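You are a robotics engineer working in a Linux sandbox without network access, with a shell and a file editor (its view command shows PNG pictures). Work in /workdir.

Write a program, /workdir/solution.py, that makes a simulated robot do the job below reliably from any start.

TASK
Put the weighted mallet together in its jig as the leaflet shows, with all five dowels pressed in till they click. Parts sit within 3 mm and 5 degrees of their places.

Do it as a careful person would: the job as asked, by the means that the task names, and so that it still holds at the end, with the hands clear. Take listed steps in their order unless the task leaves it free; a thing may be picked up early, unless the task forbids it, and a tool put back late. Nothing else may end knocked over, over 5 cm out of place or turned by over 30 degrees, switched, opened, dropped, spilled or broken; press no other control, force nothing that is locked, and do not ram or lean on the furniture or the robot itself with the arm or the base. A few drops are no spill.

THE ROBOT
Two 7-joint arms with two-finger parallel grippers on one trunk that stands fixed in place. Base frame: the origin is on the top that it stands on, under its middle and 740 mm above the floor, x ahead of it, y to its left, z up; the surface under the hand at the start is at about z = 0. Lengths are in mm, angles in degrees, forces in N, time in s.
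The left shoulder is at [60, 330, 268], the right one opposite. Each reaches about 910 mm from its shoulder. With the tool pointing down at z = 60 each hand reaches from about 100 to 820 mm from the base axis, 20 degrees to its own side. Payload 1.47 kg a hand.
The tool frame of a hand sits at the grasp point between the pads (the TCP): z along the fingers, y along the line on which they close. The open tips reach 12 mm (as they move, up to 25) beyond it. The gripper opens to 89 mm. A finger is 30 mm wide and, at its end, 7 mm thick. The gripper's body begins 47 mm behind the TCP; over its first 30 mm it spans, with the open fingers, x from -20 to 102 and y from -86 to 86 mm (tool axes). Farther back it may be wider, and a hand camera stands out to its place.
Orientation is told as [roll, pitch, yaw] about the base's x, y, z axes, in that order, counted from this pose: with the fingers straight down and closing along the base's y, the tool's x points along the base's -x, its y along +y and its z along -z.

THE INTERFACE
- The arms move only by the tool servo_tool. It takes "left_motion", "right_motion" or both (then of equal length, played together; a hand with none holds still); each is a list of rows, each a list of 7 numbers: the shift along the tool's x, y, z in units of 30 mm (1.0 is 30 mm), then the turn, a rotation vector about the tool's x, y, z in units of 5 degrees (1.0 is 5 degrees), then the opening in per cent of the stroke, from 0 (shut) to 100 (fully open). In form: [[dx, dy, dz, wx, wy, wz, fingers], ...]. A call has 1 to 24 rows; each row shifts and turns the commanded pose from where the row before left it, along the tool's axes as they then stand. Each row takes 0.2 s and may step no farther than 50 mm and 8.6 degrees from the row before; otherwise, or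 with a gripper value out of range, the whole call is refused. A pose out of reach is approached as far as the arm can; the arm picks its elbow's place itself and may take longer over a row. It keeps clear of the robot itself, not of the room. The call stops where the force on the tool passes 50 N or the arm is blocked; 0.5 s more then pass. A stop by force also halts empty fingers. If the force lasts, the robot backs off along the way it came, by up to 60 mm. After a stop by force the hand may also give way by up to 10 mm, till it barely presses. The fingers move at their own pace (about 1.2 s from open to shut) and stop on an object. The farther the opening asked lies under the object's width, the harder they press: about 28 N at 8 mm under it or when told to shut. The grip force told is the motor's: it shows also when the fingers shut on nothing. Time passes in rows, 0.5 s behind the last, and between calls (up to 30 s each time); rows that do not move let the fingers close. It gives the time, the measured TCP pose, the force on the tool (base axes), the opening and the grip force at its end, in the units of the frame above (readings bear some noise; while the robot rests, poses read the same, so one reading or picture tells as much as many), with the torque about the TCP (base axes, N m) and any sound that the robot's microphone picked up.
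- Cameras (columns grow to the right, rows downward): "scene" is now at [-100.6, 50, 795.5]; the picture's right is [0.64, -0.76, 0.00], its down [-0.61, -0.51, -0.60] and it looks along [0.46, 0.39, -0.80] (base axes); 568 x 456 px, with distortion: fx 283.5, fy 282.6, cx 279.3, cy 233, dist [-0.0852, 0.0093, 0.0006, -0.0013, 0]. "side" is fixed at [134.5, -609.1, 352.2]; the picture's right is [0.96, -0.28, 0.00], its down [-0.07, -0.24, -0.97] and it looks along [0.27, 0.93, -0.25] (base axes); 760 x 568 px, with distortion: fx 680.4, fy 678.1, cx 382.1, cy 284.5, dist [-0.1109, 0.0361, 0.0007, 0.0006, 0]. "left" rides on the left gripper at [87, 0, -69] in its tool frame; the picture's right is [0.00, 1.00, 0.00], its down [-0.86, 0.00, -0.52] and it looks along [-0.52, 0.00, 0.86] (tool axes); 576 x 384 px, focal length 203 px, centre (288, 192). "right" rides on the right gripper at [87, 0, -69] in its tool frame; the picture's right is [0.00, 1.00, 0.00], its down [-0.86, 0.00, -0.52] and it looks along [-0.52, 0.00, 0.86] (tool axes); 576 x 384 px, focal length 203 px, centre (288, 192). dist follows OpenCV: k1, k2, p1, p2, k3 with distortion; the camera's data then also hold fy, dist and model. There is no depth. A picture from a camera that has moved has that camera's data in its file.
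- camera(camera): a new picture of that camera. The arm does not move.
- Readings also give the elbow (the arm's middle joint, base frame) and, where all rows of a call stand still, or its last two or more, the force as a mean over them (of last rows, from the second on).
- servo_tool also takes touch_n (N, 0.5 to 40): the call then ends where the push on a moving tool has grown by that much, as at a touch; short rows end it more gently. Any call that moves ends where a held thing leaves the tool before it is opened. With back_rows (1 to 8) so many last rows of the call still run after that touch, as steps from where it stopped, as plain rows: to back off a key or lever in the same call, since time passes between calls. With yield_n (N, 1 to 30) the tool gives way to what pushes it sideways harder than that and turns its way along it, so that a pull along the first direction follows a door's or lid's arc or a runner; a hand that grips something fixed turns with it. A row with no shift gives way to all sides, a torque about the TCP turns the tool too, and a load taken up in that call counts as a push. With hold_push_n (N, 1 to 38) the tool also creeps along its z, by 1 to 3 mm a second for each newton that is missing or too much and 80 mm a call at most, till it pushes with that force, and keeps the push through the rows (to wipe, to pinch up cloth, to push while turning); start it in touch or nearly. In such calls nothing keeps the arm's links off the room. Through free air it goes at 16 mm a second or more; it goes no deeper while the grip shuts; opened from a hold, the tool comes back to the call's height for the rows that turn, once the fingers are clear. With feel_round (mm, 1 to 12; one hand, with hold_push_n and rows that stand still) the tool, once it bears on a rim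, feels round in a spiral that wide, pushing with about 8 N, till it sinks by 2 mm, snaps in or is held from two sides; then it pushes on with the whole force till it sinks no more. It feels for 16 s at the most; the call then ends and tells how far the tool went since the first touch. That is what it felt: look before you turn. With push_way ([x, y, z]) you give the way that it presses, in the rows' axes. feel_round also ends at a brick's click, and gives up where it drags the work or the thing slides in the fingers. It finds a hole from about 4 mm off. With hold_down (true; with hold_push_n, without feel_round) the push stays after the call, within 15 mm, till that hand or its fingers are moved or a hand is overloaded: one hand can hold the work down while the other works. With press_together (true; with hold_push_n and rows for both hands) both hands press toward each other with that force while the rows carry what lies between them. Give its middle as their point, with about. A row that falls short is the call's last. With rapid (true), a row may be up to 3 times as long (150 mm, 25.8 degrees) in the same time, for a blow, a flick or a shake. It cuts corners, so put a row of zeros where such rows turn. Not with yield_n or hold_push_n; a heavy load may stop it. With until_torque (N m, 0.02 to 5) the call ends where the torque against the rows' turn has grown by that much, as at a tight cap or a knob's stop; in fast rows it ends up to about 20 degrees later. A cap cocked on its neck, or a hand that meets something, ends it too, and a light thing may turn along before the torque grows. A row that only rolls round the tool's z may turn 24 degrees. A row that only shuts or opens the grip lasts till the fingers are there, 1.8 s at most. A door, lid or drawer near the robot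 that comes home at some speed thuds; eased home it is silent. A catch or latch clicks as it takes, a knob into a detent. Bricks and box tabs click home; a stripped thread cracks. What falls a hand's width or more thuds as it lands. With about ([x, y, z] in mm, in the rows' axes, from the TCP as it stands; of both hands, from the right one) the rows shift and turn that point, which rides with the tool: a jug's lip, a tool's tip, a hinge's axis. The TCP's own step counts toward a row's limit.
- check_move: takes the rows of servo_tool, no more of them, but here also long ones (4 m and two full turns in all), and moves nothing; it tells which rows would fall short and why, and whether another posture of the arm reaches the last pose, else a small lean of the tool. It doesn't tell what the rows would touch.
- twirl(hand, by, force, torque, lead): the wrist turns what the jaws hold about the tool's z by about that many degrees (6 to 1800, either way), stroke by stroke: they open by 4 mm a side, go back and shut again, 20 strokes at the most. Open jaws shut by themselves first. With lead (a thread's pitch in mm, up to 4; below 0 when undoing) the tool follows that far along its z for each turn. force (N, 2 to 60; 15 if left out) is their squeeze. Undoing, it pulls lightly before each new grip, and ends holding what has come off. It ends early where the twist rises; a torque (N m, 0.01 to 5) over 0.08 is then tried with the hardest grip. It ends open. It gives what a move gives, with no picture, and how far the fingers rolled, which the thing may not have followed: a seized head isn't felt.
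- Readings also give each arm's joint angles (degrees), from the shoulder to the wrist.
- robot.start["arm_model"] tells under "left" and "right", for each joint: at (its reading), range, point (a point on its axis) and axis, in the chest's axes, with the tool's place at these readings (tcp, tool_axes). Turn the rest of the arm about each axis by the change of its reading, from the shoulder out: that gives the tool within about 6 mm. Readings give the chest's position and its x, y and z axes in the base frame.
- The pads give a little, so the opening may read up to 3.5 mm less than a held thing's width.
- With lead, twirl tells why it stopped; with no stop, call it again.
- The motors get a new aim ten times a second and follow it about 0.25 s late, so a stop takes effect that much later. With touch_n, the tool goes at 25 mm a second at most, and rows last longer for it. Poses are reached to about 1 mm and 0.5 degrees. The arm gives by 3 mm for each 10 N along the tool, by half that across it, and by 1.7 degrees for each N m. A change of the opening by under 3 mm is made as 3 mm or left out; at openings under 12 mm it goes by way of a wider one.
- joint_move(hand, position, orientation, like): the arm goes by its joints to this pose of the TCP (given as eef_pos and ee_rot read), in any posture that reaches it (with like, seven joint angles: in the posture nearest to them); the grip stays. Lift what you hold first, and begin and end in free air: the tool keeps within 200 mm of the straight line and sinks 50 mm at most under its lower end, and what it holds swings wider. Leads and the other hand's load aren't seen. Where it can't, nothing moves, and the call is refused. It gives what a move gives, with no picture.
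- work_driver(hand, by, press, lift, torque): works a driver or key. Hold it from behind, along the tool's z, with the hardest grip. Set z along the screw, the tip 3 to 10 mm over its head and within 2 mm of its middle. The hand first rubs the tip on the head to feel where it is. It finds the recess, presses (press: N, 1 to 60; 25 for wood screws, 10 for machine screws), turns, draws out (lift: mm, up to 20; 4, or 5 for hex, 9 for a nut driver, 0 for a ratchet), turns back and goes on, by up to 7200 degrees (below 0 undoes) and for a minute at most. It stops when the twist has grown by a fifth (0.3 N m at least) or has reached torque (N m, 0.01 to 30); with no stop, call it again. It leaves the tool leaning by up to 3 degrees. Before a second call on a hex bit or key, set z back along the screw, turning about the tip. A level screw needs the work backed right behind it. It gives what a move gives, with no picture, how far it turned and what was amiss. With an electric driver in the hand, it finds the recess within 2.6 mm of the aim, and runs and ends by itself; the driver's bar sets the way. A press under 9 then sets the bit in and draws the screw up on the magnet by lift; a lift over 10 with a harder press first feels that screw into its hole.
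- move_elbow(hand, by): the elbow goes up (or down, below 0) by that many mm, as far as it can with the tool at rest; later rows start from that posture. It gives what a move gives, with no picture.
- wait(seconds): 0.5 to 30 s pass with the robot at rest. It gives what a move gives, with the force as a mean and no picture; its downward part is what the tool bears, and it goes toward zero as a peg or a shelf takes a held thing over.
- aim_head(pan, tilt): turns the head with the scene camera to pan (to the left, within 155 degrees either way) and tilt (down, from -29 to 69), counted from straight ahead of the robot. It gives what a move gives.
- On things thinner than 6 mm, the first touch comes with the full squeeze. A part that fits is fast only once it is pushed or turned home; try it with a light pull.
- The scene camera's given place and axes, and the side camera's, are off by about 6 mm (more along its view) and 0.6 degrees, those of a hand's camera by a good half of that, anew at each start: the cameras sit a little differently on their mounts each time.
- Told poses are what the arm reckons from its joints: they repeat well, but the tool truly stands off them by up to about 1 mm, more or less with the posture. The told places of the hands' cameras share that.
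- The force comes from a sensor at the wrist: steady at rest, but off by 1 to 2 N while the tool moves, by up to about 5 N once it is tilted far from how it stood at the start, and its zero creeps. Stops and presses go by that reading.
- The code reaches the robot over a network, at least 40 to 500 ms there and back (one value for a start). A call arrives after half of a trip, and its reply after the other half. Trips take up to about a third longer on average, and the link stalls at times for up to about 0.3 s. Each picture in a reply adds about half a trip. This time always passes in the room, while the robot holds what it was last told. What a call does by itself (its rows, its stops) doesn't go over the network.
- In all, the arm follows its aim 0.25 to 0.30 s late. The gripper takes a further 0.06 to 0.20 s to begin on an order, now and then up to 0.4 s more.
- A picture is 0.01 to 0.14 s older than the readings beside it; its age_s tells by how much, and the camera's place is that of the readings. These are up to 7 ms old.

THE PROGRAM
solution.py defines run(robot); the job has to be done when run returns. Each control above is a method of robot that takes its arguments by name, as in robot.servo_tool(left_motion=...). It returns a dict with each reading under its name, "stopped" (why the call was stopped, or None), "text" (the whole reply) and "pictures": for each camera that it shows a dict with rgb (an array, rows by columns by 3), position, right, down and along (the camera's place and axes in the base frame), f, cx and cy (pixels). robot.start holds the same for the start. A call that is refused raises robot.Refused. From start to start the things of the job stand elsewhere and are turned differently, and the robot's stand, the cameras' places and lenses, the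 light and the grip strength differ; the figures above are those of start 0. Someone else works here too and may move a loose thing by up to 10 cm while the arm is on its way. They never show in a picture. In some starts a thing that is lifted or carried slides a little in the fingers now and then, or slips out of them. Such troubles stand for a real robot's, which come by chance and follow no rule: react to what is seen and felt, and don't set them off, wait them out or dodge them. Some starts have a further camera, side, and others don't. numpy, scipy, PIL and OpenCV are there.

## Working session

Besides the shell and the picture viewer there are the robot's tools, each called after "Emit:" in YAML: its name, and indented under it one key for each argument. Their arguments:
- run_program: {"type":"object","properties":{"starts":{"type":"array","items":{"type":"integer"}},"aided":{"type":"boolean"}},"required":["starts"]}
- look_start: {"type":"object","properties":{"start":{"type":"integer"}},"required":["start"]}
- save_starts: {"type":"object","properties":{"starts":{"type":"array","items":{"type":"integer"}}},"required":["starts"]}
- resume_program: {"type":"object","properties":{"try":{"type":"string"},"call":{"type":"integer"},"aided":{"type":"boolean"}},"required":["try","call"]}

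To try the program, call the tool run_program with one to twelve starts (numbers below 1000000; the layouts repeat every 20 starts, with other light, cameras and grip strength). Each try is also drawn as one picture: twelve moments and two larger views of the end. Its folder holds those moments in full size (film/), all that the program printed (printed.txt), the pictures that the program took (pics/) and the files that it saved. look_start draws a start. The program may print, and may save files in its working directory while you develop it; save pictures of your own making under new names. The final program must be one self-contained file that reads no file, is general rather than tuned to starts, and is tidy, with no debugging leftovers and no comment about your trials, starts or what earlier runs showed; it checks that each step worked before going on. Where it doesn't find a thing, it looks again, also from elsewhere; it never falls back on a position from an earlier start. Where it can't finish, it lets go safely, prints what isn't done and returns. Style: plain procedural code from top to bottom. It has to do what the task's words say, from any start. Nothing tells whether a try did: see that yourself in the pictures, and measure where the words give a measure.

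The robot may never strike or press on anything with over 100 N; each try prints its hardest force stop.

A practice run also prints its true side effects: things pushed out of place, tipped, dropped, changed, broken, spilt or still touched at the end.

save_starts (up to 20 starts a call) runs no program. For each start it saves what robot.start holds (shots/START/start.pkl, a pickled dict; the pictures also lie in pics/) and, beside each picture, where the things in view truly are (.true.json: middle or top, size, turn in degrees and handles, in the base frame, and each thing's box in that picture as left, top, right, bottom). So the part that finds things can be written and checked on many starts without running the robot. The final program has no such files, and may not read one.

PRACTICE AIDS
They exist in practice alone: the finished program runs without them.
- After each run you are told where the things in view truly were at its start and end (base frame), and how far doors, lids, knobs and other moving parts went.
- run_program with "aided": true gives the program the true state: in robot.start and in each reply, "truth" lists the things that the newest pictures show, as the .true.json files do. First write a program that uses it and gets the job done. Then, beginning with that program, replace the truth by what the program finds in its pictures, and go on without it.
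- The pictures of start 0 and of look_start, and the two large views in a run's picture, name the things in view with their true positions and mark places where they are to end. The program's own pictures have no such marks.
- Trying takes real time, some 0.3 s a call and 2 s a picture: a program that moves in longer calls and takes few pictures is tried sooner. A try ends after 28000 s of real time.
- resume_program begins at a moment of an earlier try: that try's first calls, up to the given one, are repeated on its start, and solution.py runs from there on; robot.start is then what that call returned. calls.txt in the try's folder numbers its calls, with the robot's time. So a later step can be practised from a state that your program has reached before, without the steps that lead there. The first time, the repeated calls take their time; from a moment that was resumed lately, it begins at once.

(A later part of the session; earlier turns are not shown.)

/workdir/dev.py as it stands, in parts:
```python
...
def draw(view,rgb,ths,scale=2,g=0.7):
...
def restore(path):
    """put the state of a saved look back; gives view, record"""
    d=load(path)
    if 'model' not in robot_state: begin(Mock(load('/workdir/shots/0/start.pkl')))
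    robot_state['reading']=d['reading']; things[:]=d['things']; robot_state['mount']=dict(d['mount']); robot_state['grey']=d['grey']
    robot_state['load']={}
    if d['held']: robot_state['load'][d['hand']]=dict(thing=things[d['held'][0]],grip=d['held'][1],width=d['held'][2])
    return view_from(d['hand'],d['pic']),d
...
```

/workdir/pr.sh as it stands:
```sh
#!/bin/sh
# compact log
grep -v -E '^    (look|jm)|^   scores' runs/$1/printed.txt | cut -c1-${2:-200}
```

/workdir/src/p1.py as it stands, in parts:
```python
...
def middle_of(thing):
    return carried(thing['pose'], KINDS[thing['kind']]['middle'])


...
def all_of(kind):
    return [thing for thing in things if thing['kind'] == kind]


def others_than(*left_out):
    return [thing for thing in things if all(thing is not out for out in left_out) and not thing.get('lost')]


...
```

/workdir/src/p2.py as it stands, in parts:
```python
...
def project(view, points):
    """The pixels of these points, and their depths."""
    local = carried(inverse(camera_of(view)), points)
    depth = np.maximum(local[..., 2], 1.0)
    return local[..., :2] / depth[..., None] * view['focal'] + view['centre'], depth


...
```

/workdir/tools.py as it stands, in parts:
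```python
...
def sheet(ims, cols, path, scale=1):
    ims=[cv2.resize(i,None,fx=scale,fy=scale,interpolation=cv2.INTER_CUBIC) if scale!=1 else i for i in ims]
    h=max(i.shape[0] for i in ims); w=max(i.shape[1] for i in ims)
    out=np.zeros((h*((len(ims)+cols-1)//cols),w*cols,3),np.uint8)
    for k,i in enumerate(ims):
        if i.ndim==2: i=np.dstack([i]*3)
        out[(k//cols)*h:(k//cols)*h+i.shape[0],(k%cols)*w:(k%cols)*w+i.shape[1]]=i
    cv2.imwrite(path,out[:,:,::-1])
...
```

View /workdir/start0/pics/000_scene.png

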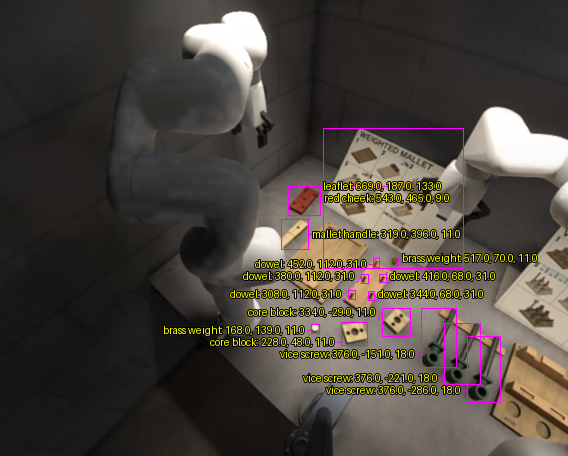

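View /workdir/start0/pics/000_side.png

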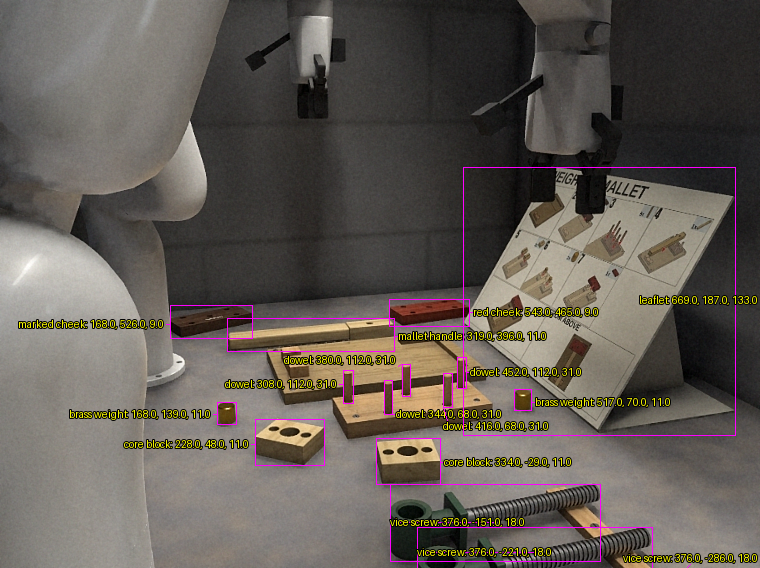

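```bash
cd /workdir; ./pr.sh 007_start0 190 | head -230
```

```text
survey [45s] mount [-2.2, 2.3, -4.6] [-0.04, 0.06, 0.18]
   ('jig', [464.1, 250.3, 0.0], 0.12) 
   ('rack', [379.5, 89.7, 0.0], 0.15) 
   ('wall', [0.0, 640.2, 0.0], 0.0) 
   ('leaflet', [576.2, 207.5, 0.0], -2.88) 
   marked cheek [166.9, 525.6, 9.0] yaw 111.6 tilt 0.0 | err [-1.1, -0.4, 0.0] dyaw -0.4 ttilt 0 
   red cheek [542.2, 465.3, 9.0] yaw 95.7 tilt 0.0 | err [-0.8, 0.3, -0.0] dyaw -0.3 ttilt 0 
   handle [318.8, 396.0, 11.0] yaw -1.4 tilt 0.0 | err [-0.2, 0.0, 0.0] dyaw -0.4 ttilt 0 
   block [334.0, -29.0, 11.0] yaw 169.9 tilt 0.0 | err [0.0, 0.0, 0.0] dyaw -0.1 ttilt 0 
   block [227.3, 47.4, 11.0] yaw 142.0 tilt 0.0 | err [-0.7, -0.6, 0.0] dyaw 1.0 ttilt 0 
   weight [516.6, 70.4, 10.5] yaw 0.1 tilt 0.0 | err [-0.4, 0.4, -0.5] ttilt 0 
   weight [166.9, 138.4, 10.5] yaw 0.1 tilt 0.0 | err [-1.1, -0.6, -0.5] ttilt 0 
STEP ('marked cheek', 0, 0) [45s] real 30
  confirm True [0.84, 0.8, 0.32] marked cheek [167.9, 525.5, 9.0] yaw 111.6 tilt 0.0 | err [-0.1, -0.5, 0.0] dyaw -0.4 ttilt 0
  pick left final head 22 tilt 0 w 58+20 tcp [0.0, 0.0, 27.1]
Trying again, as the marked cheek slipped out of the fingers.
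  seek marked cheek [167.5, 525.2, 91.7] yaw 111.6 tilt 0.0 | err [-0.5, -0.8, 82.7] dyaw -0.4 ttilt 0
  settled 0.86 (3 views) marked cheek [168.4, 526.0, 9.3] yaw 110.6 tilt 0.1 | err [0.4, 0.0, 0.3] dyaw 0.6 ttilt 0
  settled 0.39 (3 views) marked cheek [187.0, 533.1, 9.3] yaw 110.6 tilt 0.2 | err [19.0, 7.1, 0.3] dyaw 0.6 ttilt 0
  settled 0.38 (3 views) marked cheek [150.4, 519.3, 9.3] yaw 110.6 tilt 0.3 | err [-17.6, -6.7, 0.3] dyaw 0.6 ttilt 0
  settled 0.30 (3 views) marked cheek [215.5, 543.8, 9.3] yaw 110.6 tilt 0.3 | err [47.5, 17.8, 0.3] dyaw 0.6 ttilt 0
  settled 0.00 (3 views) marked cheek [199.3, 559.8, 10.3] yaw 161.9 tilt 7.9 | err [31.3, 33.8, 1.3] dyaw 51.9 ttilt 0
  settled 0.86 (3 views) marked cheek [168.4, 526.1, 9.6] yaw 110.6 tilt 0.0 | err [0.4, 0.1, 0.6] dyaw 0.6 ttilt 0
  seek found marked cheek [168.4, 526.1, 9.6] yaw 110.6 tilt 0.0 | err [0.4, 0.1, 0.6] dyaw 0.6 ttilt 0
  confirm True [0.84, 0.8, 0.28] marked cheek [168.3, 526.4, 9.6] yaw 110.6 tilt 0.0 | err [0.3, 0.4, 0.6] dyaw 0.6 ttilt 0
  pick left final head 21 tilt 0 w 58+20 tcp [0.0, 0.0, 27.1]
  grip 0.82 d [-0.1, 0.0, 4.0] rot [0.0, 0.2, -0.1] reg [-0.3, 0.5, -0.3] marked cheek [464.0, 250.6, 86.6] yaw -179.9 tilt 0.1 | err [-1.0, 0.6, 0.6] dyaw 0.1 ttilt 0
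  grip 0.82 d [0.0, -0.0, -0.0] rot [0.1, 0.0, -0.0] reg [-0.5, 0.4, -0.1] marked cheek [464.0, 250.6, 31.8] yaw -179.5 tilt 0.3 | err [-1.0, 0.6, -0.2] dyaw 0.5 ttilt 0
  lowered True height 3.8 (release 4, entry 8)
  inspect 0.3 [0.85, 0.85, 0.85] off [-0.4, -0.0, 0.3] marked cheek [463.6, 250.2, 17.3] yaw -179.9 tilt 0.0 | err [-0.4, 0.2, 0.3] dyaw 0.1 ttilt 0
STEP ('dowel', -19.5, 41) [142s] real 65
  confirm True [0.7, 0.24, 0.0] dowel [307.6, 111.7, 31.0] yaw 0.2 tilt 0.0 | err [-0.4, -0.3, 0.0] ttilt 0
  pick left final head 0 tilt 0 w 10+20 tcp [0.0, 0.0, 58.0]
  grip 0.79 d [-0.1, 0.0, -0.4] rot [-0.0, -0.2, 0.0] reg [-0.3, 0.3, -0.2] dowel [443.4, 291.0, 109.6] yaw 0.1 tilt 0.3 | err [-0.6, 0.0, 0.6] ttilt 0
  grip 0.73 d [0.1, 0.0, -0.0] rot [-0.0, 0.2, 0.0] reg [-0.4, 0.4, -0.3] dowel [444.2, 291.1, 58.9] yaw 0.1 tilt 0.4 | err [-0.8, 0.1, -0.1] ttilt 1
    servo [444.4, 290.9, 82.8] aim [444.4, 291.1, 75.3] F [0.0, -0.4, 0.6] gap 9.9  stopped in row 7 (left hand): the force on the tool changed by as much
    servo [444.7, 289.5, 74.4] aim [444.4, 291.1, 82.8] F [0.4, -0.3, 1.2] gap 9.9  FEEL stopped in row 3 (left hand): it sank and bears again, or is held from
  lowered True height 4.8 (release 5, entry 14)
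  pushed to 11 N: tcp z 73.9 clicks 0
    servo [444.7, 291.6, 93.8] aim [444.0, 291.2, 45.4] F [0.0, -0.4, 0.9] gap 0.0  stopped in row 9 (left hand): the force on the tool changed by as much
    servo [443.4, 292.3, 89.8] aim [441.0, 291.8, 84.8] F [0.3, -0.2, 9.5] gap 0.0 snap 
  pushed to 28 N: tcp z 89.3 clicks 1
  pressed 28: top 64.9
  inspect -0.6 [0.77, 0.5, 0.48, 0.55, 0.54] off [0.1, -0.4, -0.6] dowel [444.1, 290.8, 38.4] yaw 0.1 tilt 0.2 | err [-0.9, 0.8, -0.6] ttilt 1
STEP ('dowel', -19.5, -41) [208s] real 90
  confirm True [0.72, 0.0, 0.0] dowel [343.8, 67.6, 31.0] yaw 0.2 tilt 0.0 | err [-0.2, -0.4, 0.0] ttilt 0
  pick left final head 0 tilt 0 w 10+20 tcp [0.0, 0.0, 58.0]
  grip 0.81 d [0.1, 0.0, 1.5] rot [-0.0, -0.1, 0.0] reg [-0.2, 0.4, 0.2] dowel [443.9, 208.9, 108.1] yaw 0.1 tilt 0.1 | err [-1.1, -0.1, 0.1] ttilt 0
  grip 0.75 d [0.1, 0.0, -0.0] rot [-0.0, 0.2, -0.0] reg [-0.1, 0.6, -0.1] dowel [444.7, 209.4, 59.5] yaw 0.1 tilt 0.1 | err [-1.3, 0.4, -0.5] ttilt 0
    servo [443.5, 208.9, 80.4] aim [444.1, 209.2, 76.9] F [0.1, -0.2, 0.0] gap 9.9  stopped in row 8 (left hand): the force on the tool changed by as much
    servo [444.3, 208.5, 71.1] aim [444.1, 209.2, 80.4] F [0.1, -0.4, -0.1] gap 9.9 snap FEEL stopped in row 3 (left hand): it sank and bears again, or is held from
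  lowered True height -0.4 (release 5, entry 14)
  pushed to 11 N: tcp z 71.1 clicks 2
    servo [444.5, 209.1, 90.7] aim [444.2, 209.2, 45.4] F [-0.2, -0.6, 0.7] gap 0.0  stopped in row 10 (left hand): the force on the tool changed by as muc
  pushed to 12 N: tcp z 89.1 clicks 2
  pressed 12: top 64.7
  inspect -0.5 [0.78, 0.49, 0.47, 0.55, 0.52] off [0.1, -0.2, -0.5] dowel [444.3, 209.0, 38.5] yaw 0.1 tilt 0.1 | err [-0.7, 0.0, 0.5] ttilt 1
STEP ('dowel', 0, 0) [284s] real 123
  confirm True [0.76, 0.0, 0.0] dowel [379.6, 111.8, 31.0] yaw 0.2 tilt 0.0 | err [-0.4, -0.2, 0.0] ttilt 0
  pick left final head 0 tilt 0 w 10+20 tcp [0.0, 0.0, 58.0]
  grip 0.76 d [-0.1, -0.1, 0.0] rot [0.0, -0.2, 0.0] reg [-0.2, 0.5, 0.2] dowel [463.1, 251.0, 109.0] yaw 0.2 tilt 0.3 | err [-0.9, -0.0, 1.0] ttilt 0
  grip 0.77 d [0.2, 0.1, -0.1] rot [0.0, 0.3, -0.0] reg [-0.2, 0.6, -0.0] dowel [463.3, 250.0, 59.5] yaw 0.2 tilt 0.4 | err [-0.7, 0.0, 0.5] ttilt 0
    servo [463.9, 249.7, 78.7] aim [464.6, 249.5, 74.9] F [0.1, -0.4, -0.7] gap 9.9  stopped in row 9 (left hand): the force on the tool changed by as much
    servo [466.1, 249.5, 70.3] aim [464.6, 249.5, 78.7] F [-0.7, -0.2, 0.9] gap 9.9 snap FEEL stopped in row 3 (left hand): it sank and bears again, or is held from
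  lowered True height 0.4 (release 5, entry 14)
  pushed to 11 N: tcp z 69.2 clicks 3
    servo [464.1, 250.5, 89.7] aim [463.6, 250.2, 45.4] F [-0.4, -0.4, 0.5] gap 0.0  stopped in row 11 (left hand): the force on the tool changed by as muc
  pushed to 12 N: tcp z 89.0 clicks 3
  pressed 12: top 64.6
  inspect -2.2 [0.62, 0.36, 0.36, 0.48, 0.44] off [0.5, -0.1, -2.2] dowel [464.1, 250.1, 36.8] yaw 0.1 tilt 0.1 | err [-1.9, 0.1, -1.2] ttilt 2
STEP ('dowel', 19.5, 41) [359s] real 155
  confirm True [0.73, 0.16, 0.0] dowel [415.7, 67.7, 31.0] yaw 0.2 tilt 0.0 | err [-0.3, -0.3, 0.0] ttilt 0
  pick left final head 0 tilt 0 w 10+20 tcp [0.0, 0.0, 58.0]
  grip 0.70 d [0.1, -0.1, 0.5] rot [0.0, 0.1, 0.0] reg [-0.4, 0.5, 0.3] dowel [482.9, 291.2, 109.0] yaw 0.1 tilt 0.1 | err [-1.1, 0.2, -0.0] ttilt 0
  grip 0.71 d [0.2, 0.0, -0.2] rot [0.0, 0.4, -0.0] reg [-0.3, 0.6, 0.3] dowel [482.5, 291.9, 60.3] yaw 0.1 tilt 0.5 | err [-1.5, 0.9, 0.3] ttilt 0
  grip 0.74 d [0.0, 0.0, -0.0] rot [-0.0, -0.0, 0.0] reg [-0.3, 0.6, 0.4] dowel [483.8, 291.7, 60.3] yaw 0.1 tilt 0.3 | err [-1.2, 0.7, 0.3] ttilt 0
  grip 0.69 d [0.0, 0.0, -0.1] rot [-0.0, -0.0, -0.0] reg [-0.6, 0.7, 0.4] dowel [482.9, 291.2, 59.2] yaw 0.1 tilt 0.2 | err [-1.1, 0.2, 0.2] ttilt 1
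    servo [483.3, 290.6, 84.4] aim [483.3, 290.3, 75.4] F [-0.1, -0.5, 0.6] gap 9.9  stopped in row 6 (left hand): the force on the tool changed by as much
    servo [483.2, 289.7, 81.6] aim [483.0, 290.0, 75.1] F [0.1, -0.6, 1.0] gap 9.9  stopped in row 3 (left hand): the force on the tool changed by as much
  lowered False height 11.4 (release 5, entry 14)
  grip 0.51 d [-1.8, 0.1, -1.6] rot [-0.0, -7.0, 0.0] reg [-0.2, 0.8, -0.1] dowel [481.2, 290.5, 64.5] yaw 0.3 tilt 6.4 | err [-1.8, 0.5, -0.5] ttilt 8
  grip 0.78 d [-0.1, -0.0, 0.5] rot [0.0, -0.4, -0.0] reg [-0.5, 0.5, -0.1] dowel [482.6, 291.5, 59.3] yaw 0.3 tilt 0.4 | err [-1.4, 0.5, -0.7] ttilt 1
    servo [481.5, 290.2, 81.3] aim [481.7, 290.5, 73.6] F [-0.4, -0.4, 0.0] gap 9.9  stopped in row 7 (left hand): the force on the tool changed by as much
    servo [481.9, 290.4, 72.8] aim [481.7, 290.5, 81.3] F [-0.2, -0.5, 1.4] gap 9.9  FEEL stopped in row 3 (left hand): it sank and bears again, or is held from
  lowered True height 3.7 (release 5, entry 14)
  pushed to 11 N: tcp z 71.9 clicks 3
    servo [483.6, 291.2, 93.4] aim [483.0, 291.3, 45.4] F [-0.4, -0.5, 0.8] gap 0.0  stopped in row 9 (left hand): the force on the tool changed by as much
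    servo [482.2, 291.2, 90.0] aim [479.9, 291.1, 84.4] F [-0.2, -0.6, 9.3] gap 0.0 snap 
  pushed to 28 N: tcp z 90.0 clicks 4
  pressed 28: top 65.6
  inspect -0.3 [0.52, 0.39, 0.41, 0.47, 0.46] off [0.1, -0.2, -0.3] dowel [483.1, 291.0, 38.7] yaw 0.1 tilt 0.0 | err [-1.9, 0.0, -0.3] ttilt 1
STEP ('dowel', 19.5, -41) [466s] real 206
  confirm True [0.78, 0.23, 0.0] dowel [451.8, 111.9, 31.0] yaw 0.2 tilt 0.0 | err [-0.2, -0.1, 0.0] ttilt 0
  pick left final head 0 tilt 0 w 10+20 tcp [0.0, 0.0, 58.0]
  grip 0.72 d [0.2, 0.0, 0.6] rot [-0.0, 0.2, -0.0] reg [-0.2, 0.2, 0.1] dowel [483.0, 209.2, 108.9] yaw 0.1 tilt 0.1 | err [0.0, 0.2, 0.9] ttilt 1
  grip 0.76 d [0.1, 0.0, -0.2] rot [-0.0, 0.2, -0.0] reg [-0.3, 0.3, 0.1] dowel [483.4, 210.1, 59.4] yaw 0.1 tilt 0.3 | err [-0.6, 0.1, 0.4] ttilt 1
  grip 0.72 d [0.1, -0.0, -0.1] rot [-0.0, 0.0, 0.0] reg [-0.4, 0.3, -0.2] dowel [483.2, 208.6, 60.5] yaw 0.1 tilt 0.3 | err [-0.8, 0.6, 0.5] ttilt 1
  grip 0.73 d [0.0, 0.0, 0.0] rot [-0.0, -0.1, -0.0] reg [-0.3, 0.2, -0.1] dowel [483.1, 209.3, 59.8] yaw 0.1 tilt 0.4 | err [0.1, 0.3, 0.8] ttilt 0
    servo [483.1, 209.2, 79.3] aim [483.5, 209.2, 75.1] F [-0.3, -0.7, -0.6] gap 9.9  stopped in row 9 (left hand): the force on the tool changed by as much
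    servo [482.7, 208.5, 70.6] aim [483.5, 209.2, 79.3] F [-0.4, -0.6, 0.6] gap 9.9 snap FEEL stopped in row 3 (left hand): it sank and bears again, or is held from
  lowered True height 0.2 (release 5, entry 14)
  pushed to 11 N: tcp z 70.2 clicks 5
    servo [484.0, 208.9, 89.9] aim [483.2, 209.3, 45.4] F [0.0, -0.7, 0.5] gap 0.0  stopped in row 11 (left hand): the force on the tool changed by as muc
  pushed to 12 N: tcp z 88.9 clicks 5
  pressed 12: top 64.5
  inspect 0.5 [0.52, 0.49, 0.42, 0.5, 0.51] off [-0.0, -0.6, 0.5] dowel [483.2, 208.7, 39.5] yaw 0.1 tilt 0.1 | err [0.2, 0.7, 1.5] ttilt 1
STEP ('handle', 0, 0) [549s] real 247
  confirm True [0.71, 0.67, 0.6] handle [318.6, 396.3, 11.0] yaw -1.6 tilt 0.0 | err [-0.4, 0.3, 0.0] dyaw -0.6 ttilt 0
  pick left final head -2 tilt 0 w 32+20 tcp [-88.0, 0.0, 31.6]
  grip 0.71 d [0.3, -0.1, 1.8] rot [-0.0, 0.5, -0.1] reg [-0.0, 0.1, 0.1] handle [369.4, 250.5, 91.3] yaw -0.0 tilt 0.6 | err [-0.6, 0.5, -0.7] dyaw -0.0 ttilt 0
  grip 0.71 d [0.0, -0.0, 0.2] rot [0.0, 0.2, 0.0] reg [-0.0, 0.3, 0.1] handle [369.7, 249.8, 83.7] yaw 0.5 tilt 0.1 | err [-0.3, 0.8, -1.3] dyaw -0.5 ttilt 1
  lowered True height -0.7 (release 0, entry 40)
  inspect -1.2 [0.68, 0.68, 0.59, 0.51, 0.37, 0.26, 0.26, 0.24, 0.25, 0.2, 0.18] off [-0.3, 0.5, -1.2] handle [369.0, 250.5, 35.8] yaw -0.1 tilt 0.3 | err [-1.0, 0.5, -1.2] dyaw -0.1 ttilt 0
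STEP ('block', 0, 41) [592s] real 264
  confirm True [0.91, 0.87] block [227.0, 46.9, 11.0] yaw 141.4 tilt 0.0 | err [-1.0, -1.1, 0.0] dyaw 0.4 ttilt 0
  pick left final head 51 tilt 0 w 58+20 tcp [0.0, 0.0, 28.1]
  grip 0.74 d [-1.1, -0.1, 1.0] rot [0.1, -0.2, -0.1] reg [-0.2, 0.6, -0.5] block [462.8, 290.1, 91.7] yaw -179.7 tilt 0.4 | err [-0.2, 0.1, -0.3] dyaw 0.3 ttilt 0
  grip 0.74 d [-0.3, 0.0, 0.2] rot [0.0, -0.2, -0.1] reg [-0.2, 0.6, -0.6] block [463.7, 291.9, 84.3] yaw -179.7 tilt 0.2 | err [-0.3, -1.1, -0.7] dyaw 0.3 ttilt 0
  grip 0.75 d [-0.1, 0.0, 0.1] rot [0.0, 0.0, -0.1] reg [-0.4, 0.7, -0.5] block [463.9, 290.8, 83.3] yaw 179.9 tilt 0.3 | err [-0.1, -0.2, -0.7] dyaw -0.1 ttilt 1
  grip 0.74 d [0.0, -0.0, -0.0] rot [-0.0, -0.1, 0.0] reg [-0.3, 0.5, -0.2] block [463.2, 291.5, 84.2] yaw -179.6 tilt 0.2 | err [-0.8, -0.5, -0.8] dyaw 0.4 ttilt 0
  lowered True height -0.5 (release 0, entry 40)
  inspect -0.7 [0.85, 0.85, 0.26, 0.21, 0.3, 0.3, 0.27, 0.21, 0.28, 0.28, 0.22] off [0.4, 0.4, -0.7] block [463.9, 291.6, 36.3] yaw 179.9 tilt 0.0 | err [-1.1, -0.4, -0.7] dyaw -0.1 ttilt 0
STEP ('block', 0, -41) [643s] real 289
  confirm True [0.89, 0.85, 0.11] block [333.9, -29.6, 11.0] yaw 170.2 tilt 0.0 | err [-0.1, -0.6, 0.0] dyaw 0.2 ttilt 0
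  pick left final head 80 tilt 0 w 58+20 tcp [0.0, 0.0, 28.1]
  grip 0.71 d [-0.6, -0.0, 2.8] rot [0.1, -1.7, -0.1] reg [-0.2, -0.6, -0.2] block [463.3, 207.4, 89.8] yaw -180.0 tilt 1.6 | err [-0.7, -1.6, -0.2] dyaw 0.0 ttilt 2
  grip 0.77 d [-0.2, -0.0, 0.2] rot [0.0, -0.5, -0.1] reg [-0.4, -0.3, -0.2] block [463.3, 209.7, 83.5] yaw -179.8 tilt 0.7 | err [-0.7, -1.3, -0.5] dyaw 0.2 ttilt 1
  grip 0.76 d [-0.0, 0.0, -0.0] rot [0.0, 0.1, -0.1] reg [-0.3, -0.4, -0.0] block [464.1, 209.4, 84.5] yaw -179.8 tilt 0.2 | err [-0.9, -1.6, -0.5] dyaw 0.2 ttilt 0
    servo [464.4, 209.0, 94.3] aim [464.0, 209.6, 54.0] F [0.1, -0.7, -0.5] gap 58.1  stopped in row 8 (left hand): the force on the tool changed by as much
  lowered True height -0.4 (release 0, entry 40)
  inspect 0.1 [0.78, 0.76, 0.73, 0.12, 0.22, 0.28, 0.27, 0.25, 0.14, 0.17, 0.13] off [1.0, -0.9, 0.1] block [464.7, 208.3, 37.1] yaw -179.9 tilt 0.2 | err [-1.3, 1.3, 0.1] dyaw 0.1 ttilt 0
STEP ('weight', 0, 41) [708s] real 336
  confirm True [0.64, 0.61, 0.13] weight [167.1, 138.5, 10.5] yaw 0.1 tilt 0.0 | err [-0.9, -0.5, -0.5] ttilt 0
  pick left final head 0 tilt 0 w 20+20 tcp [0.0, 0.0, 34.1]
  grip 0.65 d [-0.7, 0.0, 0.4] rot [-0.0, -5.6, 0.0] reg [-1.0, 1.1, 0.2] weight [462.3, 292.3, 92.0] yaw 0.0 tilt 5.5 | err [-1.7, 1.3, 1.0] ttilt 0
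  grip 0.61 d [0.1, 0.0, -0.0] rot [-0.0, 0.3, -0.0] reg [-1.2, 0.9, -0.0] weight [462.5, 291.0, 66.0] yaw 0.1 tilt 0.3 | err [-1.5, 1.0, 0.0] ttilt 5
  grip 0.61 d [0.1, 0.0, -0.1] rot [-0.0, 0.3, -0.0] reg [-1.1, 1.0, -0.0] weight [464.0, 291.1, 65.4] yaw 0.1 tilt 0.6 | err [-2.0, 1.1, 0.4] ttilt 5
  lowered True height 14.6 (release 14, entry 22)
  inspect 4.5 [0.53, 0.55, 0.56, 0.12, 0.11, 0.13, 0.09] off [1.1, -0.0, 4.5] weight [464.7, 291.2, 41.0] yaw 0.1 tilt 0.1 | err [-2.3, 0.2, 4.0] ttilt 0
    servo [464.6, 291.2, 71.9] aim [464.7, 291.2, 31.0] F [-0.2, -0.9, 0.9] gap 0.0  stopped in row 20 (left hand): the force on the tool changed by as muc
  pushed to 10 N: tcp z 71.9 clicks 5
  pressed 10: top 47.5
  inspect 3.0 [0.6, 0.71, 0.7, 0.16, 0.1, 0.33, 0.29] off [-0.2, 0.3, 3.0] weight [463.3, 291.6, 39.5] yaw 0.1 tilt 0.1 | err [-3.7, 0.6, 2.5] ttilt 0
    servo [463.3, 291.5, 72.0] aim [463.3, 291.6, 29.4] F [-0.4, -0.7, 1.3] gap 0.0  stopped in row 19 (left hand): the force on the tool changed by as muc
  pushed to 18 N: tcp z 72.0 clicks 5
  pressed 18: top 47.6
  inspect 4.6 [0.62, 0.7, 0.71, 0.19, 0.16, 0.35, 0.31] off [-0.0, 0.9, 4.6] weight [463.5, 292.2, 41.1] yaw 0.1 tilt 0.1 | err [-2.5, 1.2, 4.1] ttilt 0
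Trying again, as the weight does not sit in its place.
Trying again, as there is no way to take hold of the weight.
  seek weight [463.5, 292.2, 41.1] yaw 0.1 tilt 0.1 | err [-2.5, 1.2, 4.1] ttilt 0
  settled 0.14 (9 views) weight [449.6, -131.9, 7.1] yaw 85.8 tilt 83.0 | err [-67.4, -201.9, -3.9] ttilt 0
  settled 0.12 (9 views) weight [449.7, -132.0, 8.0] yaw 0.4 tilt 12.6 | err [-67.3, -202.0, -3.0] ttilt 0
  settled 0.00 (9 views) weight [448.9, -161.7, 5.0] yaw 0.6 tilt 7.4 | err [-68.1, -231.7, -6.0] ttilt 0
  settled 0.05 (9 views) weight [449.6, -161.0, 5.4] yaw -91.5 tilt 95.0 | err [-67.4, -231.0, -5.6] ttilt 0
  settled 0.08 (9 views) weight [575.4, 76.8, 29.4] yaw -0.5 tilt 26.2 | err [58.4, 6.8, 18.4] ttilt 0
    REFUSED joint_move was refused: it found no way there; nothing moved [-44.0, -67.0, 0.0, 161.0, 0.0, 87.0, 44.0] -> [14.0, -86.0, 20.0, 162.0, 20.0, 103.0, 109.0] [134.0, 220.0, 240.0]
    REFUSED joint_move was refused: it found no way there; nothing moved [-14.0, -76.0, 10.0, 161.0, 10.0, 95.0, 77.0] -> [14.0, -86.0, 20.0, 162.0, 20.0, 103.0, 109.0] [134.0, 220.0, 240.0]
    REFUSED joint_move was refused: it found no way there; nothing moved [-14.0, -76.0, 10.0, 161.0, 10.0, 95.0, 77.0] -> [-0.0, -81.0, 15.0, 161.0, 15.0, 99.0, 93.0] [179.0, 261.0, 245.0]
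    REFUSED joint_move was refused: it found no way there; nothing moved [-14.0, -76.0, 10.0, 161.0, 10.0, 95.0, 77.0] -> [14.0, -86.0, 20.0, 162.0, 20.0, 103.0, 139.0] [134.0, 220.0, 240.0]
    REFUSED joint_move was refused: it found no way there; nothing moved [-14.0, -76.0, 10.0, 161.0, 10.0, 95.0, 77.0] -> [-0.0, -81.0, 15.0, 161.0, 15.0, 99.0, 108.0] [179.0, 261.0, 245.0]
    REFUSED joint_move was refused: it found no way there; nothing moved [-14.0, -76.0, 10.0, 161.0, 10.0, 95.0, 77.0] -> [-7.0, -79.0, 13.0, 161.0, 13.0, 97.0, 92.0] [195.0, 288.0, 246.0]
    REFUSED joint_move was refused: it found no way there; nothing moved [-14.0, -76.0, 10.0, 161.0, 10.0, 95.0, 77.0] -> [14.0, -86.0, 20.0, 162.0, 20.0, 103.0, 79.0] [134.0, 220.0, 240.0]
    REFUSED joint_move was refused: it found no way there; nothing moved [-14.0, -76.0, 10.0, 161.0, 10.0, 95.0, 77.0] -> [-0.0, -81.0, 15.0, 161.0, 15.0, 99.0, 78.0] [179.0, 261.0, 245.0]
    REFUSED joint_move was refused: it found no way there; nothing moved [-14.0, -76.0, 10.0, 161.0, 10.0, 95.0, 77.0] -> [-7.0, -79.0, 13.0, 161.0, 13.0, 97.0, 77.0] [195.0, 288.0, 246.0]
  settled 0.12 (15 views) weight [449.9, -132.3, 8.6] yaw -89.2 tilt 121.4 | err [-67.1, -202.3, -2.4] ttilt 0
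  settled 0.00 (15 views) weight [449.9, -130.5, 7.3] yaw -0.8 tilt 25.1 | err [-67.1, -200.5, -3.7] ttilt 0
  settled 0.00 (15 views) weight [450.9, -161.4, 4.5] yaw 0.2 tilt 8.0 | err [-66.1, -231.4, -6.5] ttilt 0
Trying again, as the weight was not found.
  seek weight [463.5, 292.2, 41.1] yaw 0.1 tilt 0.1 | err [-2.5, 1.2, 4.1] ttilt 0
  settled 0.00 (9 views) weight [450.1, -133.5, 6.5] yaw -86.7 tilt 116.7 | err [-66.9, -203.5, -4.5] ttilt 0
  settled 0.08 (9 views) weight [450.4, -212.4, 13.2] yaw -86.4 tilt 117.5 | err [-66.6, -282.4, 2.2] ttilt 0
  settled 0.00 (9 views) weight [450.0, -132.0, 6.6] yaw 3.5 tilt 27.5 | err [-67.0, -202.0, -4.4] ttilt 0
  settled 0.09 (9 views) weight [450.6, -209.3, 13.1] yaw 3.6 tilt 26.1 | err [-66.4, -279.3, 2.1] ttilt 0
  settled 0.00 (9 views) weight [448.8, -167.3, 3.1] yaw 0.0 tilt 15.0 | err [-68.2, -237.3, -7.9] ttilt 0
  settled 0.13 (15 views) weight [449.7, -132.8, 7.6] yaw -90.6 tilt 94.0 | err [-67.3, -202.8, -3.4] ttilt 0
  settled 0.10 (15 views) weight [449.4, -212.3, 8.0] yaw 1.2 tilt 27.6 | err [-67.6, -282.3, -3.0] ttilt 0
  settled 0.00 (15 views) weight [447.9, -171.5, -0.8] yaw -175.1 tilt 96.0 | err [-69.1, -241.5, -11.8] ttilt 0
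  settled 0.07 (15 views) weight [451.3, -212.5, 14.9] yaw 175.5 tilt 82.5 | err [-65.7, -282.5, 3.9] ttilt 0
  settled 0.00 (15 views) weight [449.6, -131.7, 7.1] yaw 2.5 tilt 23.2 | err [-67.4, -201.7, -3.9] ttilt 0
Trying again, as the weight was not found.
  seek weight [463.5, 292.2, 41.1] yaw 0.1 tilt 0.1 | err [-2.5, 1.2, 4.1] ttilt 0
    REFUSED joint_move was refused: it found no way there; nothing moved [-44.0, -68.0, -0.0, 161.0, 0.0, 87.0, 30.0] -> [14.0, -86.0, 20.0, 162.0, 20.0, 103.0, 95.0] [134.0, 220.0, 240.0]
    REFUSED joint_move was refused: it found no way there; nothing moved [-15.0, -77.0, 10.0, 161.0, 10.0, 95.0, 63.0] -> [14.0, -86.0, 20.0, 162.0, 20.0, 103.0, 95.0] [134.0, 220.0, 240.0]
    REFUSED joint_move was refused: it found no way there; nothing moved [-15.0, -77.0, 10.0, 161.0, 10.0, 95.0, 63.0] -> [-0.0, -81.0, 15.0, 161.0, 15.0, 99.0, 79.0] [178.0, 261.0, 245.0]
    REFUSED joint_move was refused: it found no way there; nothing moved [-15.0, -77.0, 10.0, 161.0, 10.0, 95.0, 63.0] -> [14.0, -86.0, 20.0, 162.0, 20.0, 103.0, 125.0] [134.0, 220.0, 240.0]
    REFUSED joint_move was refused: it found no way there; nothing moved [-15.0, -77.0, 10.0, 161.0, 10.0, 95.0, 63.0] -> [-0.0, -81.0, 15.0, 161.0, 15.0, 99.0, 94.0] [178.0, 261.0, 245.0]
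    REFUSED joint_move was refused: it found no way there; nothing moved [-15.0, -77.0, 10.0, 161.0, 10.0, 95.0, 63.0] -> [-8.0, -79.0, 13.0, 161.0, 13.0, 97.0, 78.0] [194.0, 289.0, 246.0]
    REFUSED joint_move was refused: it found no way there; nothing moved [-15.0, -77.0, 10.0, 161.0, 10.0, 95.0, 63.0] -> [14.0, -86.0, 20.0, 162.0, 20.0, 103.0, 65.0] [134.0, 220.0, 240.0]
    REFUSED joint_move was refused: it found no way there; nothing moved [-15.0, -77.0, 10.0, 161.0, 10.0, 95.0, 63.0] -> [-0.0, -81.0, 15.0, 161.0, 15.0, 99.0, 64.0] [178.0, 261.0, 245.0]
    REFUSED joint_move was refused: it found no way there; nothing moved [-8.0, -79.0, 13.0, 161.0, 13.0, 97.0, 63.0] -> [-0.0, -81.0, 15.0, 161.0, 15.0, 99.0, 64.0] [178.0, 261.0, 245.0]
  settled 0.13 (9 views) weight [450.0, -133.2, 7.8] yaw -88.0 tilt 124.7 | err [-67.0, -203.2, -3.2] ttilt 0
  settled 0.00 (9 views) weight [449.8, -136.3, 1.0] yaw 2.0 tilt 26.3 | err [-67.2, -206.3, -10.0] ttilt 0
  settled 0.00 (9 views) weight [798.6, 173.6, 10.5] yaw 0.0 tilt 0.0 | err [281.6, 103.6, -0.5] ttilt 0
    REFUSED joint_move was refused: it found no way there; nothing moved [-43.0, -68.0, -0.0, 161.0, -0.0, 87.0, -34.0] -> [14.0, -86.0, 20.0, 162.0, 21.0, 103.0, 30.0] [134.0, 220.0, 240.0]
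    REFUSED joint_move was refused: it found no way there; nothing moved [-14.0, -76.0, 9.0, 161.0, 10.0, 95.0, -1.0] -> [14.0, -86.0, 20.0, 162.0, 21.0, 103.0, 30.0] [134.0, 220.0, 240.0]
    REFUSED joint_move was refused: it found no way there; nothing moved [1.0, -81.0, 14.0, 161.0, 15.0, 99.0, 15.0] -> [14.0, -86.0, 20.0, 162.0, 21.0, 103.0, 30.0] [134.0, 220.0, 240.0]
    REFUSED joint_move was refused: it found no way there; nothing moved [1.0, -81.0, 14.0, 161.0, 15.0, 99.0, 15.0] -> [14.0, -86.0, 20.0, 162.0, 20.0, 103.0, 60.0] [134.0, 220.0, 240.0]
    REFUSED joint_move was refused: it found no way there; nothing moved [8.0, -84.0, 17.0, 162.0, 18.0, 101.0, 38.0] -> [14.0, -86.0, 20.0, 162.0, 20.0, 103.0, 60.0] [134.0, 220.0, 240.0]
    REFUSED joint_move was refused: it found no way there; nothing moved [8.0, -84.0, 17.0, 162.0, 18.0, 101.0, 38.0] -> [11.0, -85.0, 19.0, 162.0, 19.0, 102.0, 49.0] [147.0, 228.0, 242.0]
  settled 0.00 (15 views) weight [450.1, -133.3, 6.7] yaw -89.7 tilt 119.0 | err [-66.9, -203.3, -4.3] ttilt 0
  settled 0.00 (15 views) weight [449.0, -136.4, 1.7] yaw -0.2 tilt 33.9 | err [-68.0, -206.4, -9.3] ttilt 0
  settled 0.00 (15 views) weight [450.1, -168.4, -0.2] yaw -1.8 tilt 10.0 | err [-66.9, -238.4, -11.2] ttilt 0
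  settled 0.00 (15 views) weight [798.6, 173.6, 10.5] yaw 0.0 tilt 0.0 | err [281.6, 103.6, -0.5] ttilt 0
Trying again, as the weight was not found.
  seek weight [463.5, 292.2, 41.1] yaw 0.1 tilt 0.1 | err [-2.5, 1.2, 4.1] ttilt 0
    REFUSED joint_move was refused: it found no way there; nothing moved [-44.0, -67.0, -0.0, 161.0, 0.0, 87.0, 30.0] -> [14.0, -86.0, 20.0, 162.0, 20.0, 103.0, 95.0] [134.0, 220.0, 240.0]
    REFUSED joint_move was refused: it found no way there; nothing moved [-15.0, -77.0, 10.0, 161.0, 10.0, 95.0, 62.0] -> [14.0, -86.0, 20.0, 162.0, 20.0, 103.0, 95.0] [134.0, 220.0, 240.0]
    REFUSED joint_move was refused: it found no way there; nothing moved [-15.0, -77.0, 10.0, 161.0, 10.0, 95.0, 62.0] -> [-0.0, -81.0, 15.0, 161.0, 15.0, 99.0, 79.0] [179.0, 261.0, 245.0]
    REFUSED joint_move was refused: it found no way there; nothing moved [-15.0, -77.0, 10.0, 161.0, 10.0, 95.0, 62.0] -> [14.0, -86.0, 20.0, 162.0, 20.0, 103.0, 125.0] [134.0, 220.0, 240.0]
    REFUSED joint_move was refused: it found no way there; nothing moved [-15.0, -77.0, 10.0, 161.0, 10.0, 95.0, 62.0] -> [-0.0, -81.0, 15.0, 161.0, 15.0, 99.0, 94.0] [179.0, 261.0, 245.0]
    REFUSED joint_move was refused: it found no way there; nothing moved [-15.0, -77.0, 10.0, 161.0, 10.0, 95.0, 62.0] -> [-8.0, -79.0, 13.0, 161.0, 13.0, 97.0, 78.0] [195.0, 288.0, 246.0]
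    REFUSED joint_move was refused: it found no way there; nothing moved [-15.0, -77.0, 10.0, 161.0, 10.0, 95.0, 62.0] -> [14.0, -86.0, 20.0, 162.0, 20.0, 103.0, 65.0] [134.0, 220.0, 240.0]
    REFUSED joint_move was refused: it found no way there; nothing moved [-15.0, -77.0, 10.0, 161.0, 10.0, 95.0, 62.0] -> [-0.0, -81.0, 15.0, 161.0, 15.0, 99.0, 64.0] [179.0, 261.0, 245.0]
    REFUSED joint_move was refused: it found no way there; nothing moved [-8.0, -79.0, 13.0, 161.0, 13.0, 97.0, 63.0] -> [-0.0, -81.0, 15.0, 161.0, 15.0, 99.0, 64.0] [179.0, 261.0, 245.0]
  settled 0.05 (9 views) weight [450.5, -209.2, 17.9] yaw 50.1 tilt 90.8 | err [-66.5, -279.2, 6.9] ttilt 0
  settled 0.13 (9 views) weight [450.2, -132.7, 8.2] yaw -90.5 tilt 123.5 | err [-66.8, -202.7, -2.8] ttilt 0
  settled 0.12 (9 views) weight [450.1, -129.4, 8.7] yaw -5.5 tilt 33.4 | err [-66.9, -199.4, -2.3] ttilt 0
  settled 0.00 (9 views) weight [798.6, 175.1, 10.5] yaw 0.0 tilt 0.0 | err [281.6, 105.1, -0.5] ttilt 0
    REFUSED joint_move was refused: it found no way there; nothing moved [-44.0, -67.0, 0.0, 161.0, -0.0, 87.0, 30.0] -> [14.0, -86.0, 20.0, 162.0, 20.0, 103.0, 94.0] [134.0, 220.0, 240.0]
    REFUSED joint_move was refused: it found no way there; nothing moved [-15.0, -76.0, 10.0, 161.0, 10.0, 95.0, 62.0] -> [14.0, -86.0, 20.0, 162.0, 20.0, 103.0, 94.0] [134.0, 220.0, 240.0]
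    REFUSED joint_move was refused: it found no way there; nothing moved [-15.0, -76.0, 10.0, 161.0, 10.0, 95.0, 62.0] -> [-0.0, -81.0, 15.0, 161.0, 15.0, 99.0, 78.0] [179.0, 262.0, 245.0]
    REFUSED joint_move was refused: it found no way there; nothing moved [-15.0, -76.0, 10.0, 161.0, 10.0, 95.0, 62.0] -> [14.0, -86.0, 20.0, 162.0, 20.0, 103.0, 124.0] [134.0, 220.0, 240.0]
    REFUSED joint_move was refused: it found no way there; nothing moved [-15.0, -76.0, 10.0, 161.0, 10.0, 95.0, 62.0] -> [-0.0, -81.0, 15.0, 161.0, 15.0, 99.0, 93.0] [179.0, 262.0, 245.0]
    REFUSED joint_move was refused: it found no way there; nothing moved [-15.0, -76.0, 10.0, 161.0, 10.0, 95.0, 62.0] -> [-8.0, -79.0, 13.0, 161.0, 13.0, 97.0, 78.0] [194.0, 289.0, 246.0]
    REFUSED joint_move was refused: it found no way there; nothing moved [-15.0, -76.0, 10.0, 161.0, 10.0, 95.0, 62.0] -> [14.0, -86.0, 20.0, 162.0, 20.0, 103.0, 64.0] [134.0, 220.0, 240.0]
    REFUSED joint_move was refused: it found no way there; nothing moved [-15.0, -76.0, 10.0, 161.0, 10.0, 95.0, 62.0] -> [-0.0, -81.0, 15.0, 161.0, 15.0, 99.0, 63.0] [179.0, 262.0, 245.0]
    REFUSED joint_move was refused: it found no way there; nothing moved [-8.0, -79.0, 13.0, 161.0, 13.0, 97.0, 62.0] -> [-0.0, -81.0, 15.0, 161.0, 15.0, 99.0, 63.0] [179.0, 262.0, 245.0]
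  settled 0.13 (15 views) weight [450.4, -132.5, 7.4] yaw -89.2 tilt 119.8 | err [-66.6, -202.5, -3.6] ttilt 0
  settled 0.12 (15 views) weight [450.3, -129.4, 8.5] yaw -8.7 tilt 29.8 | err [-66.7, -199.4, -2.5] ttilt 0
  settled 0.00 (15 views) weight [798.6, 175.1, 10.5] yaw 0.0 tilt 0.0 | err [281.6, 105.1, -0.5] ttilt 0
```

```bash
cd /workdir; ls v | head -50; ls pics | head
```

```text
a.png
b.png
lay.png
scenes0.png
scenes1.png
```

```bash
cd /workdir; grep -n -A22 "STEP ('weight', 0, 41)" runs/007_start0/printed.txt | grep look; cat tools.py | head -40
```

```text
205-    look 60 line_up_over [713s]
208-    look 61 aim_at [728s]
210-    look 62 aim_at [733s]
212-    look 63 aim_at [736s]
215-    look 64 inspect [750s]
220-    look 65 inspect [776s]
225-    look 66 inspect [802s]
import pickle, numpy as np, cv2
def load(p): return pickle.load(open(p,'rb'))
def sheet(ims, cols, path, scale=1):
    ims=[cv2.resize(i,None,fx=scale,fy=scale,interpolation=cv2.INTER_CUBIC) if scale!=1 else i for i in ims]
    h=max(i.shape[0] for i in ims); w=max(i.shape[1] for i in ims)
    out=np.zeros((h*((len(ims)+cols-1)//cols),w*cols,3),np.uint8)
    for k,i in enumerate(ims):
        if i.ndim==2: i=np.dstack([i]*3)
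        out[(k//cols)*h:(k//cols)*h+i.shape[0],(k%cols)*w:(k%cols)*w+i.shape[1]]=i
    cv2.imwrite(path,out[:,:,::-1])
def project(pic,P):
    d=P-np.array(pic['position']);z=d@np.array(pic['along'])
    z=np.where(z>1,z,np.nan)
    x=d@np.array(pic['right'])/z;y=d@np.array(pic['down'])/z
    if 'dist' in pic:
        k1,k2,p1,p2,k3=pic['dist'];r2=x*x+y*y;k=1+k1*r2+k2*r2*r2+k3*r2**3
        x,y=x*k+2*p1*x*y+p2*(r2+2*x*x),y*k+p1*(r2+2*y*y)+2*p2*x*y
    return np.stack([pic['f']*x+pic['cx'],pic.get('fy',pic['f'])*y+pic['cy']],-1)
def ortho(pic,x0,x1,y0,y1,z,res):
    xs=np.arange(x1,x0,-res);ys=np.arange(y1,y0,-res)
    X,Y=np.meshgrid(xs,ys,indexing='ij')
    uv=np.nan_to_num(project(pic,np.dstack([X,Y,np.full_like(X,z,dtype=float)])),nan=-10).astype(np.float32)
    return cv2.remap(pic['rgb'],uv[...,0],uv[...,1],cv2.INTER_CUBIC)
def gam(im,g=0.6): return (255*(im/255.)**g).astype(np.uint8)
def gridded(pic,x0,x1,y0,y1,z,res,step=20,g=0.7):
    im=gam(ortho(pic,x0,x1,y0,y1,z,res),g).copy()
    for x in range(int(np.ceil(x0/step))*step,int(x1),step):
        r=int(round((x1-x)/res));cv2.line(im,(0,r),(14,r),(0,0,255),1);cv2.putText(im,str(x),(16,r+4),0,0.4,(0,0,255))
    for y in range(int(np.ceil(y0/step))*step,int(y1),step):
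        c=int(round((y1-y)/res));cv2.line(im,(c,0),(c,14),(0,0,255),1);cv2.putText(im,str(y),(c-12,26),0,0.4,(0,0,255))
    return im
```

```bash
cd /workdir; cat > t5.py <<'E'
exec(open('/workdir/dev.py').read())
R='runs/007_start0/'
ims=[]
for n,crop in ((60,(238,338,90,170)),(61,(238,338,120,200)),(63,(238,338,120,200)),(64,(238,338,90,170)),(65,(238,338,90,170))):
    v,d=restore(R+f'v{n:03d}.pkl')
    w=[t for t in all_of('weight')]
    p=project(v,np.array([middle_of(t) for t in w]))[0]; i=np.argmin(np.linalg.norm(p-(288,170),axis=1)); cx,cy=p[i].astype(int)
    for marks in (0,1):
        im=draw(v,d['pic']['rgb'],others_than() if marks else [],6,0.8)
        ims.append(np.ascontiguousarray(im[(cy-32)*6:(cy+32)*6,(cx-32)*6:(cx+32)*6]))
    print(n,[ (i['name'],i['centre'],i['size']) for i in d['truth'] if i['name'] in('brass weight','core block')])
sheet(ims,4,'v/a.png')
E
python t5.py
```

```text
60 [('core block', [466.0, 291.0, 37.0], [48.0, 58.0, 22.0]), ('brass weight', [168.0, 139.0, 11.0], [20.0, 20.0, 21.0]), ('core block', [466.0, 207.0, 37.0], [48.0, 58.0, 22.0]), ('brass weight', [517.0, 70.0, 11.0], [20.0, 20.0, 21.0])]
61 [('core block', [466.0, 291.0, 37.0], [48.0, 58.0, 22.0]), ('brass weight', [464.0, 291.0, 91.0], [20.0, 20.0, 21.0]), ('core block', [466.0, 207.0, 37.0], [48.0, 58.0, 22.0]), ('brass weight', [517.0, 70.0, 11.0], [20.0, 20.0, 21.0])]
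63 [('core block', [466.0, 291.0, 37.0], [48.0, 58.0, 22.0]), ('brass weight', [466.0, 290.0, 65.0], [20.0, 20.0, 21.0]), ('core block', [466.0, 207.0, 37.0], [48.0, 58.0, 22.0]), ('brass weight', [517.0, 70.0, 11.0], [20.0, 20.0, 21.0])]
64 [('core block', [466.0, 291.0, 37.0], [48.0, 58.0, 22.0]), ('brass weight', [467.0, 291.0, 37.0], [20.0, 20.0, 21.0]), ('core block', [466.0, 207.0, 37.0], [48.0, 58.0, 22.0]), ('brass weight', [517.0, 70.0, 11.0], [20.0, 20.0, 21.0])]
65 [('core block', [466.0, 291.0, 37.0], [48.0, 58.0, 22.0]), ('brass weight', [467.0, 291.0, 37.0], [20.0, 20.0, 21.0]), ('core block', [466.0, 207.0, 37.0], [48.0, 58.0, 22.0]), ('brass weight', [517.0, 70.0, 11.0], [20.0, 20.0, 21.0])]
```

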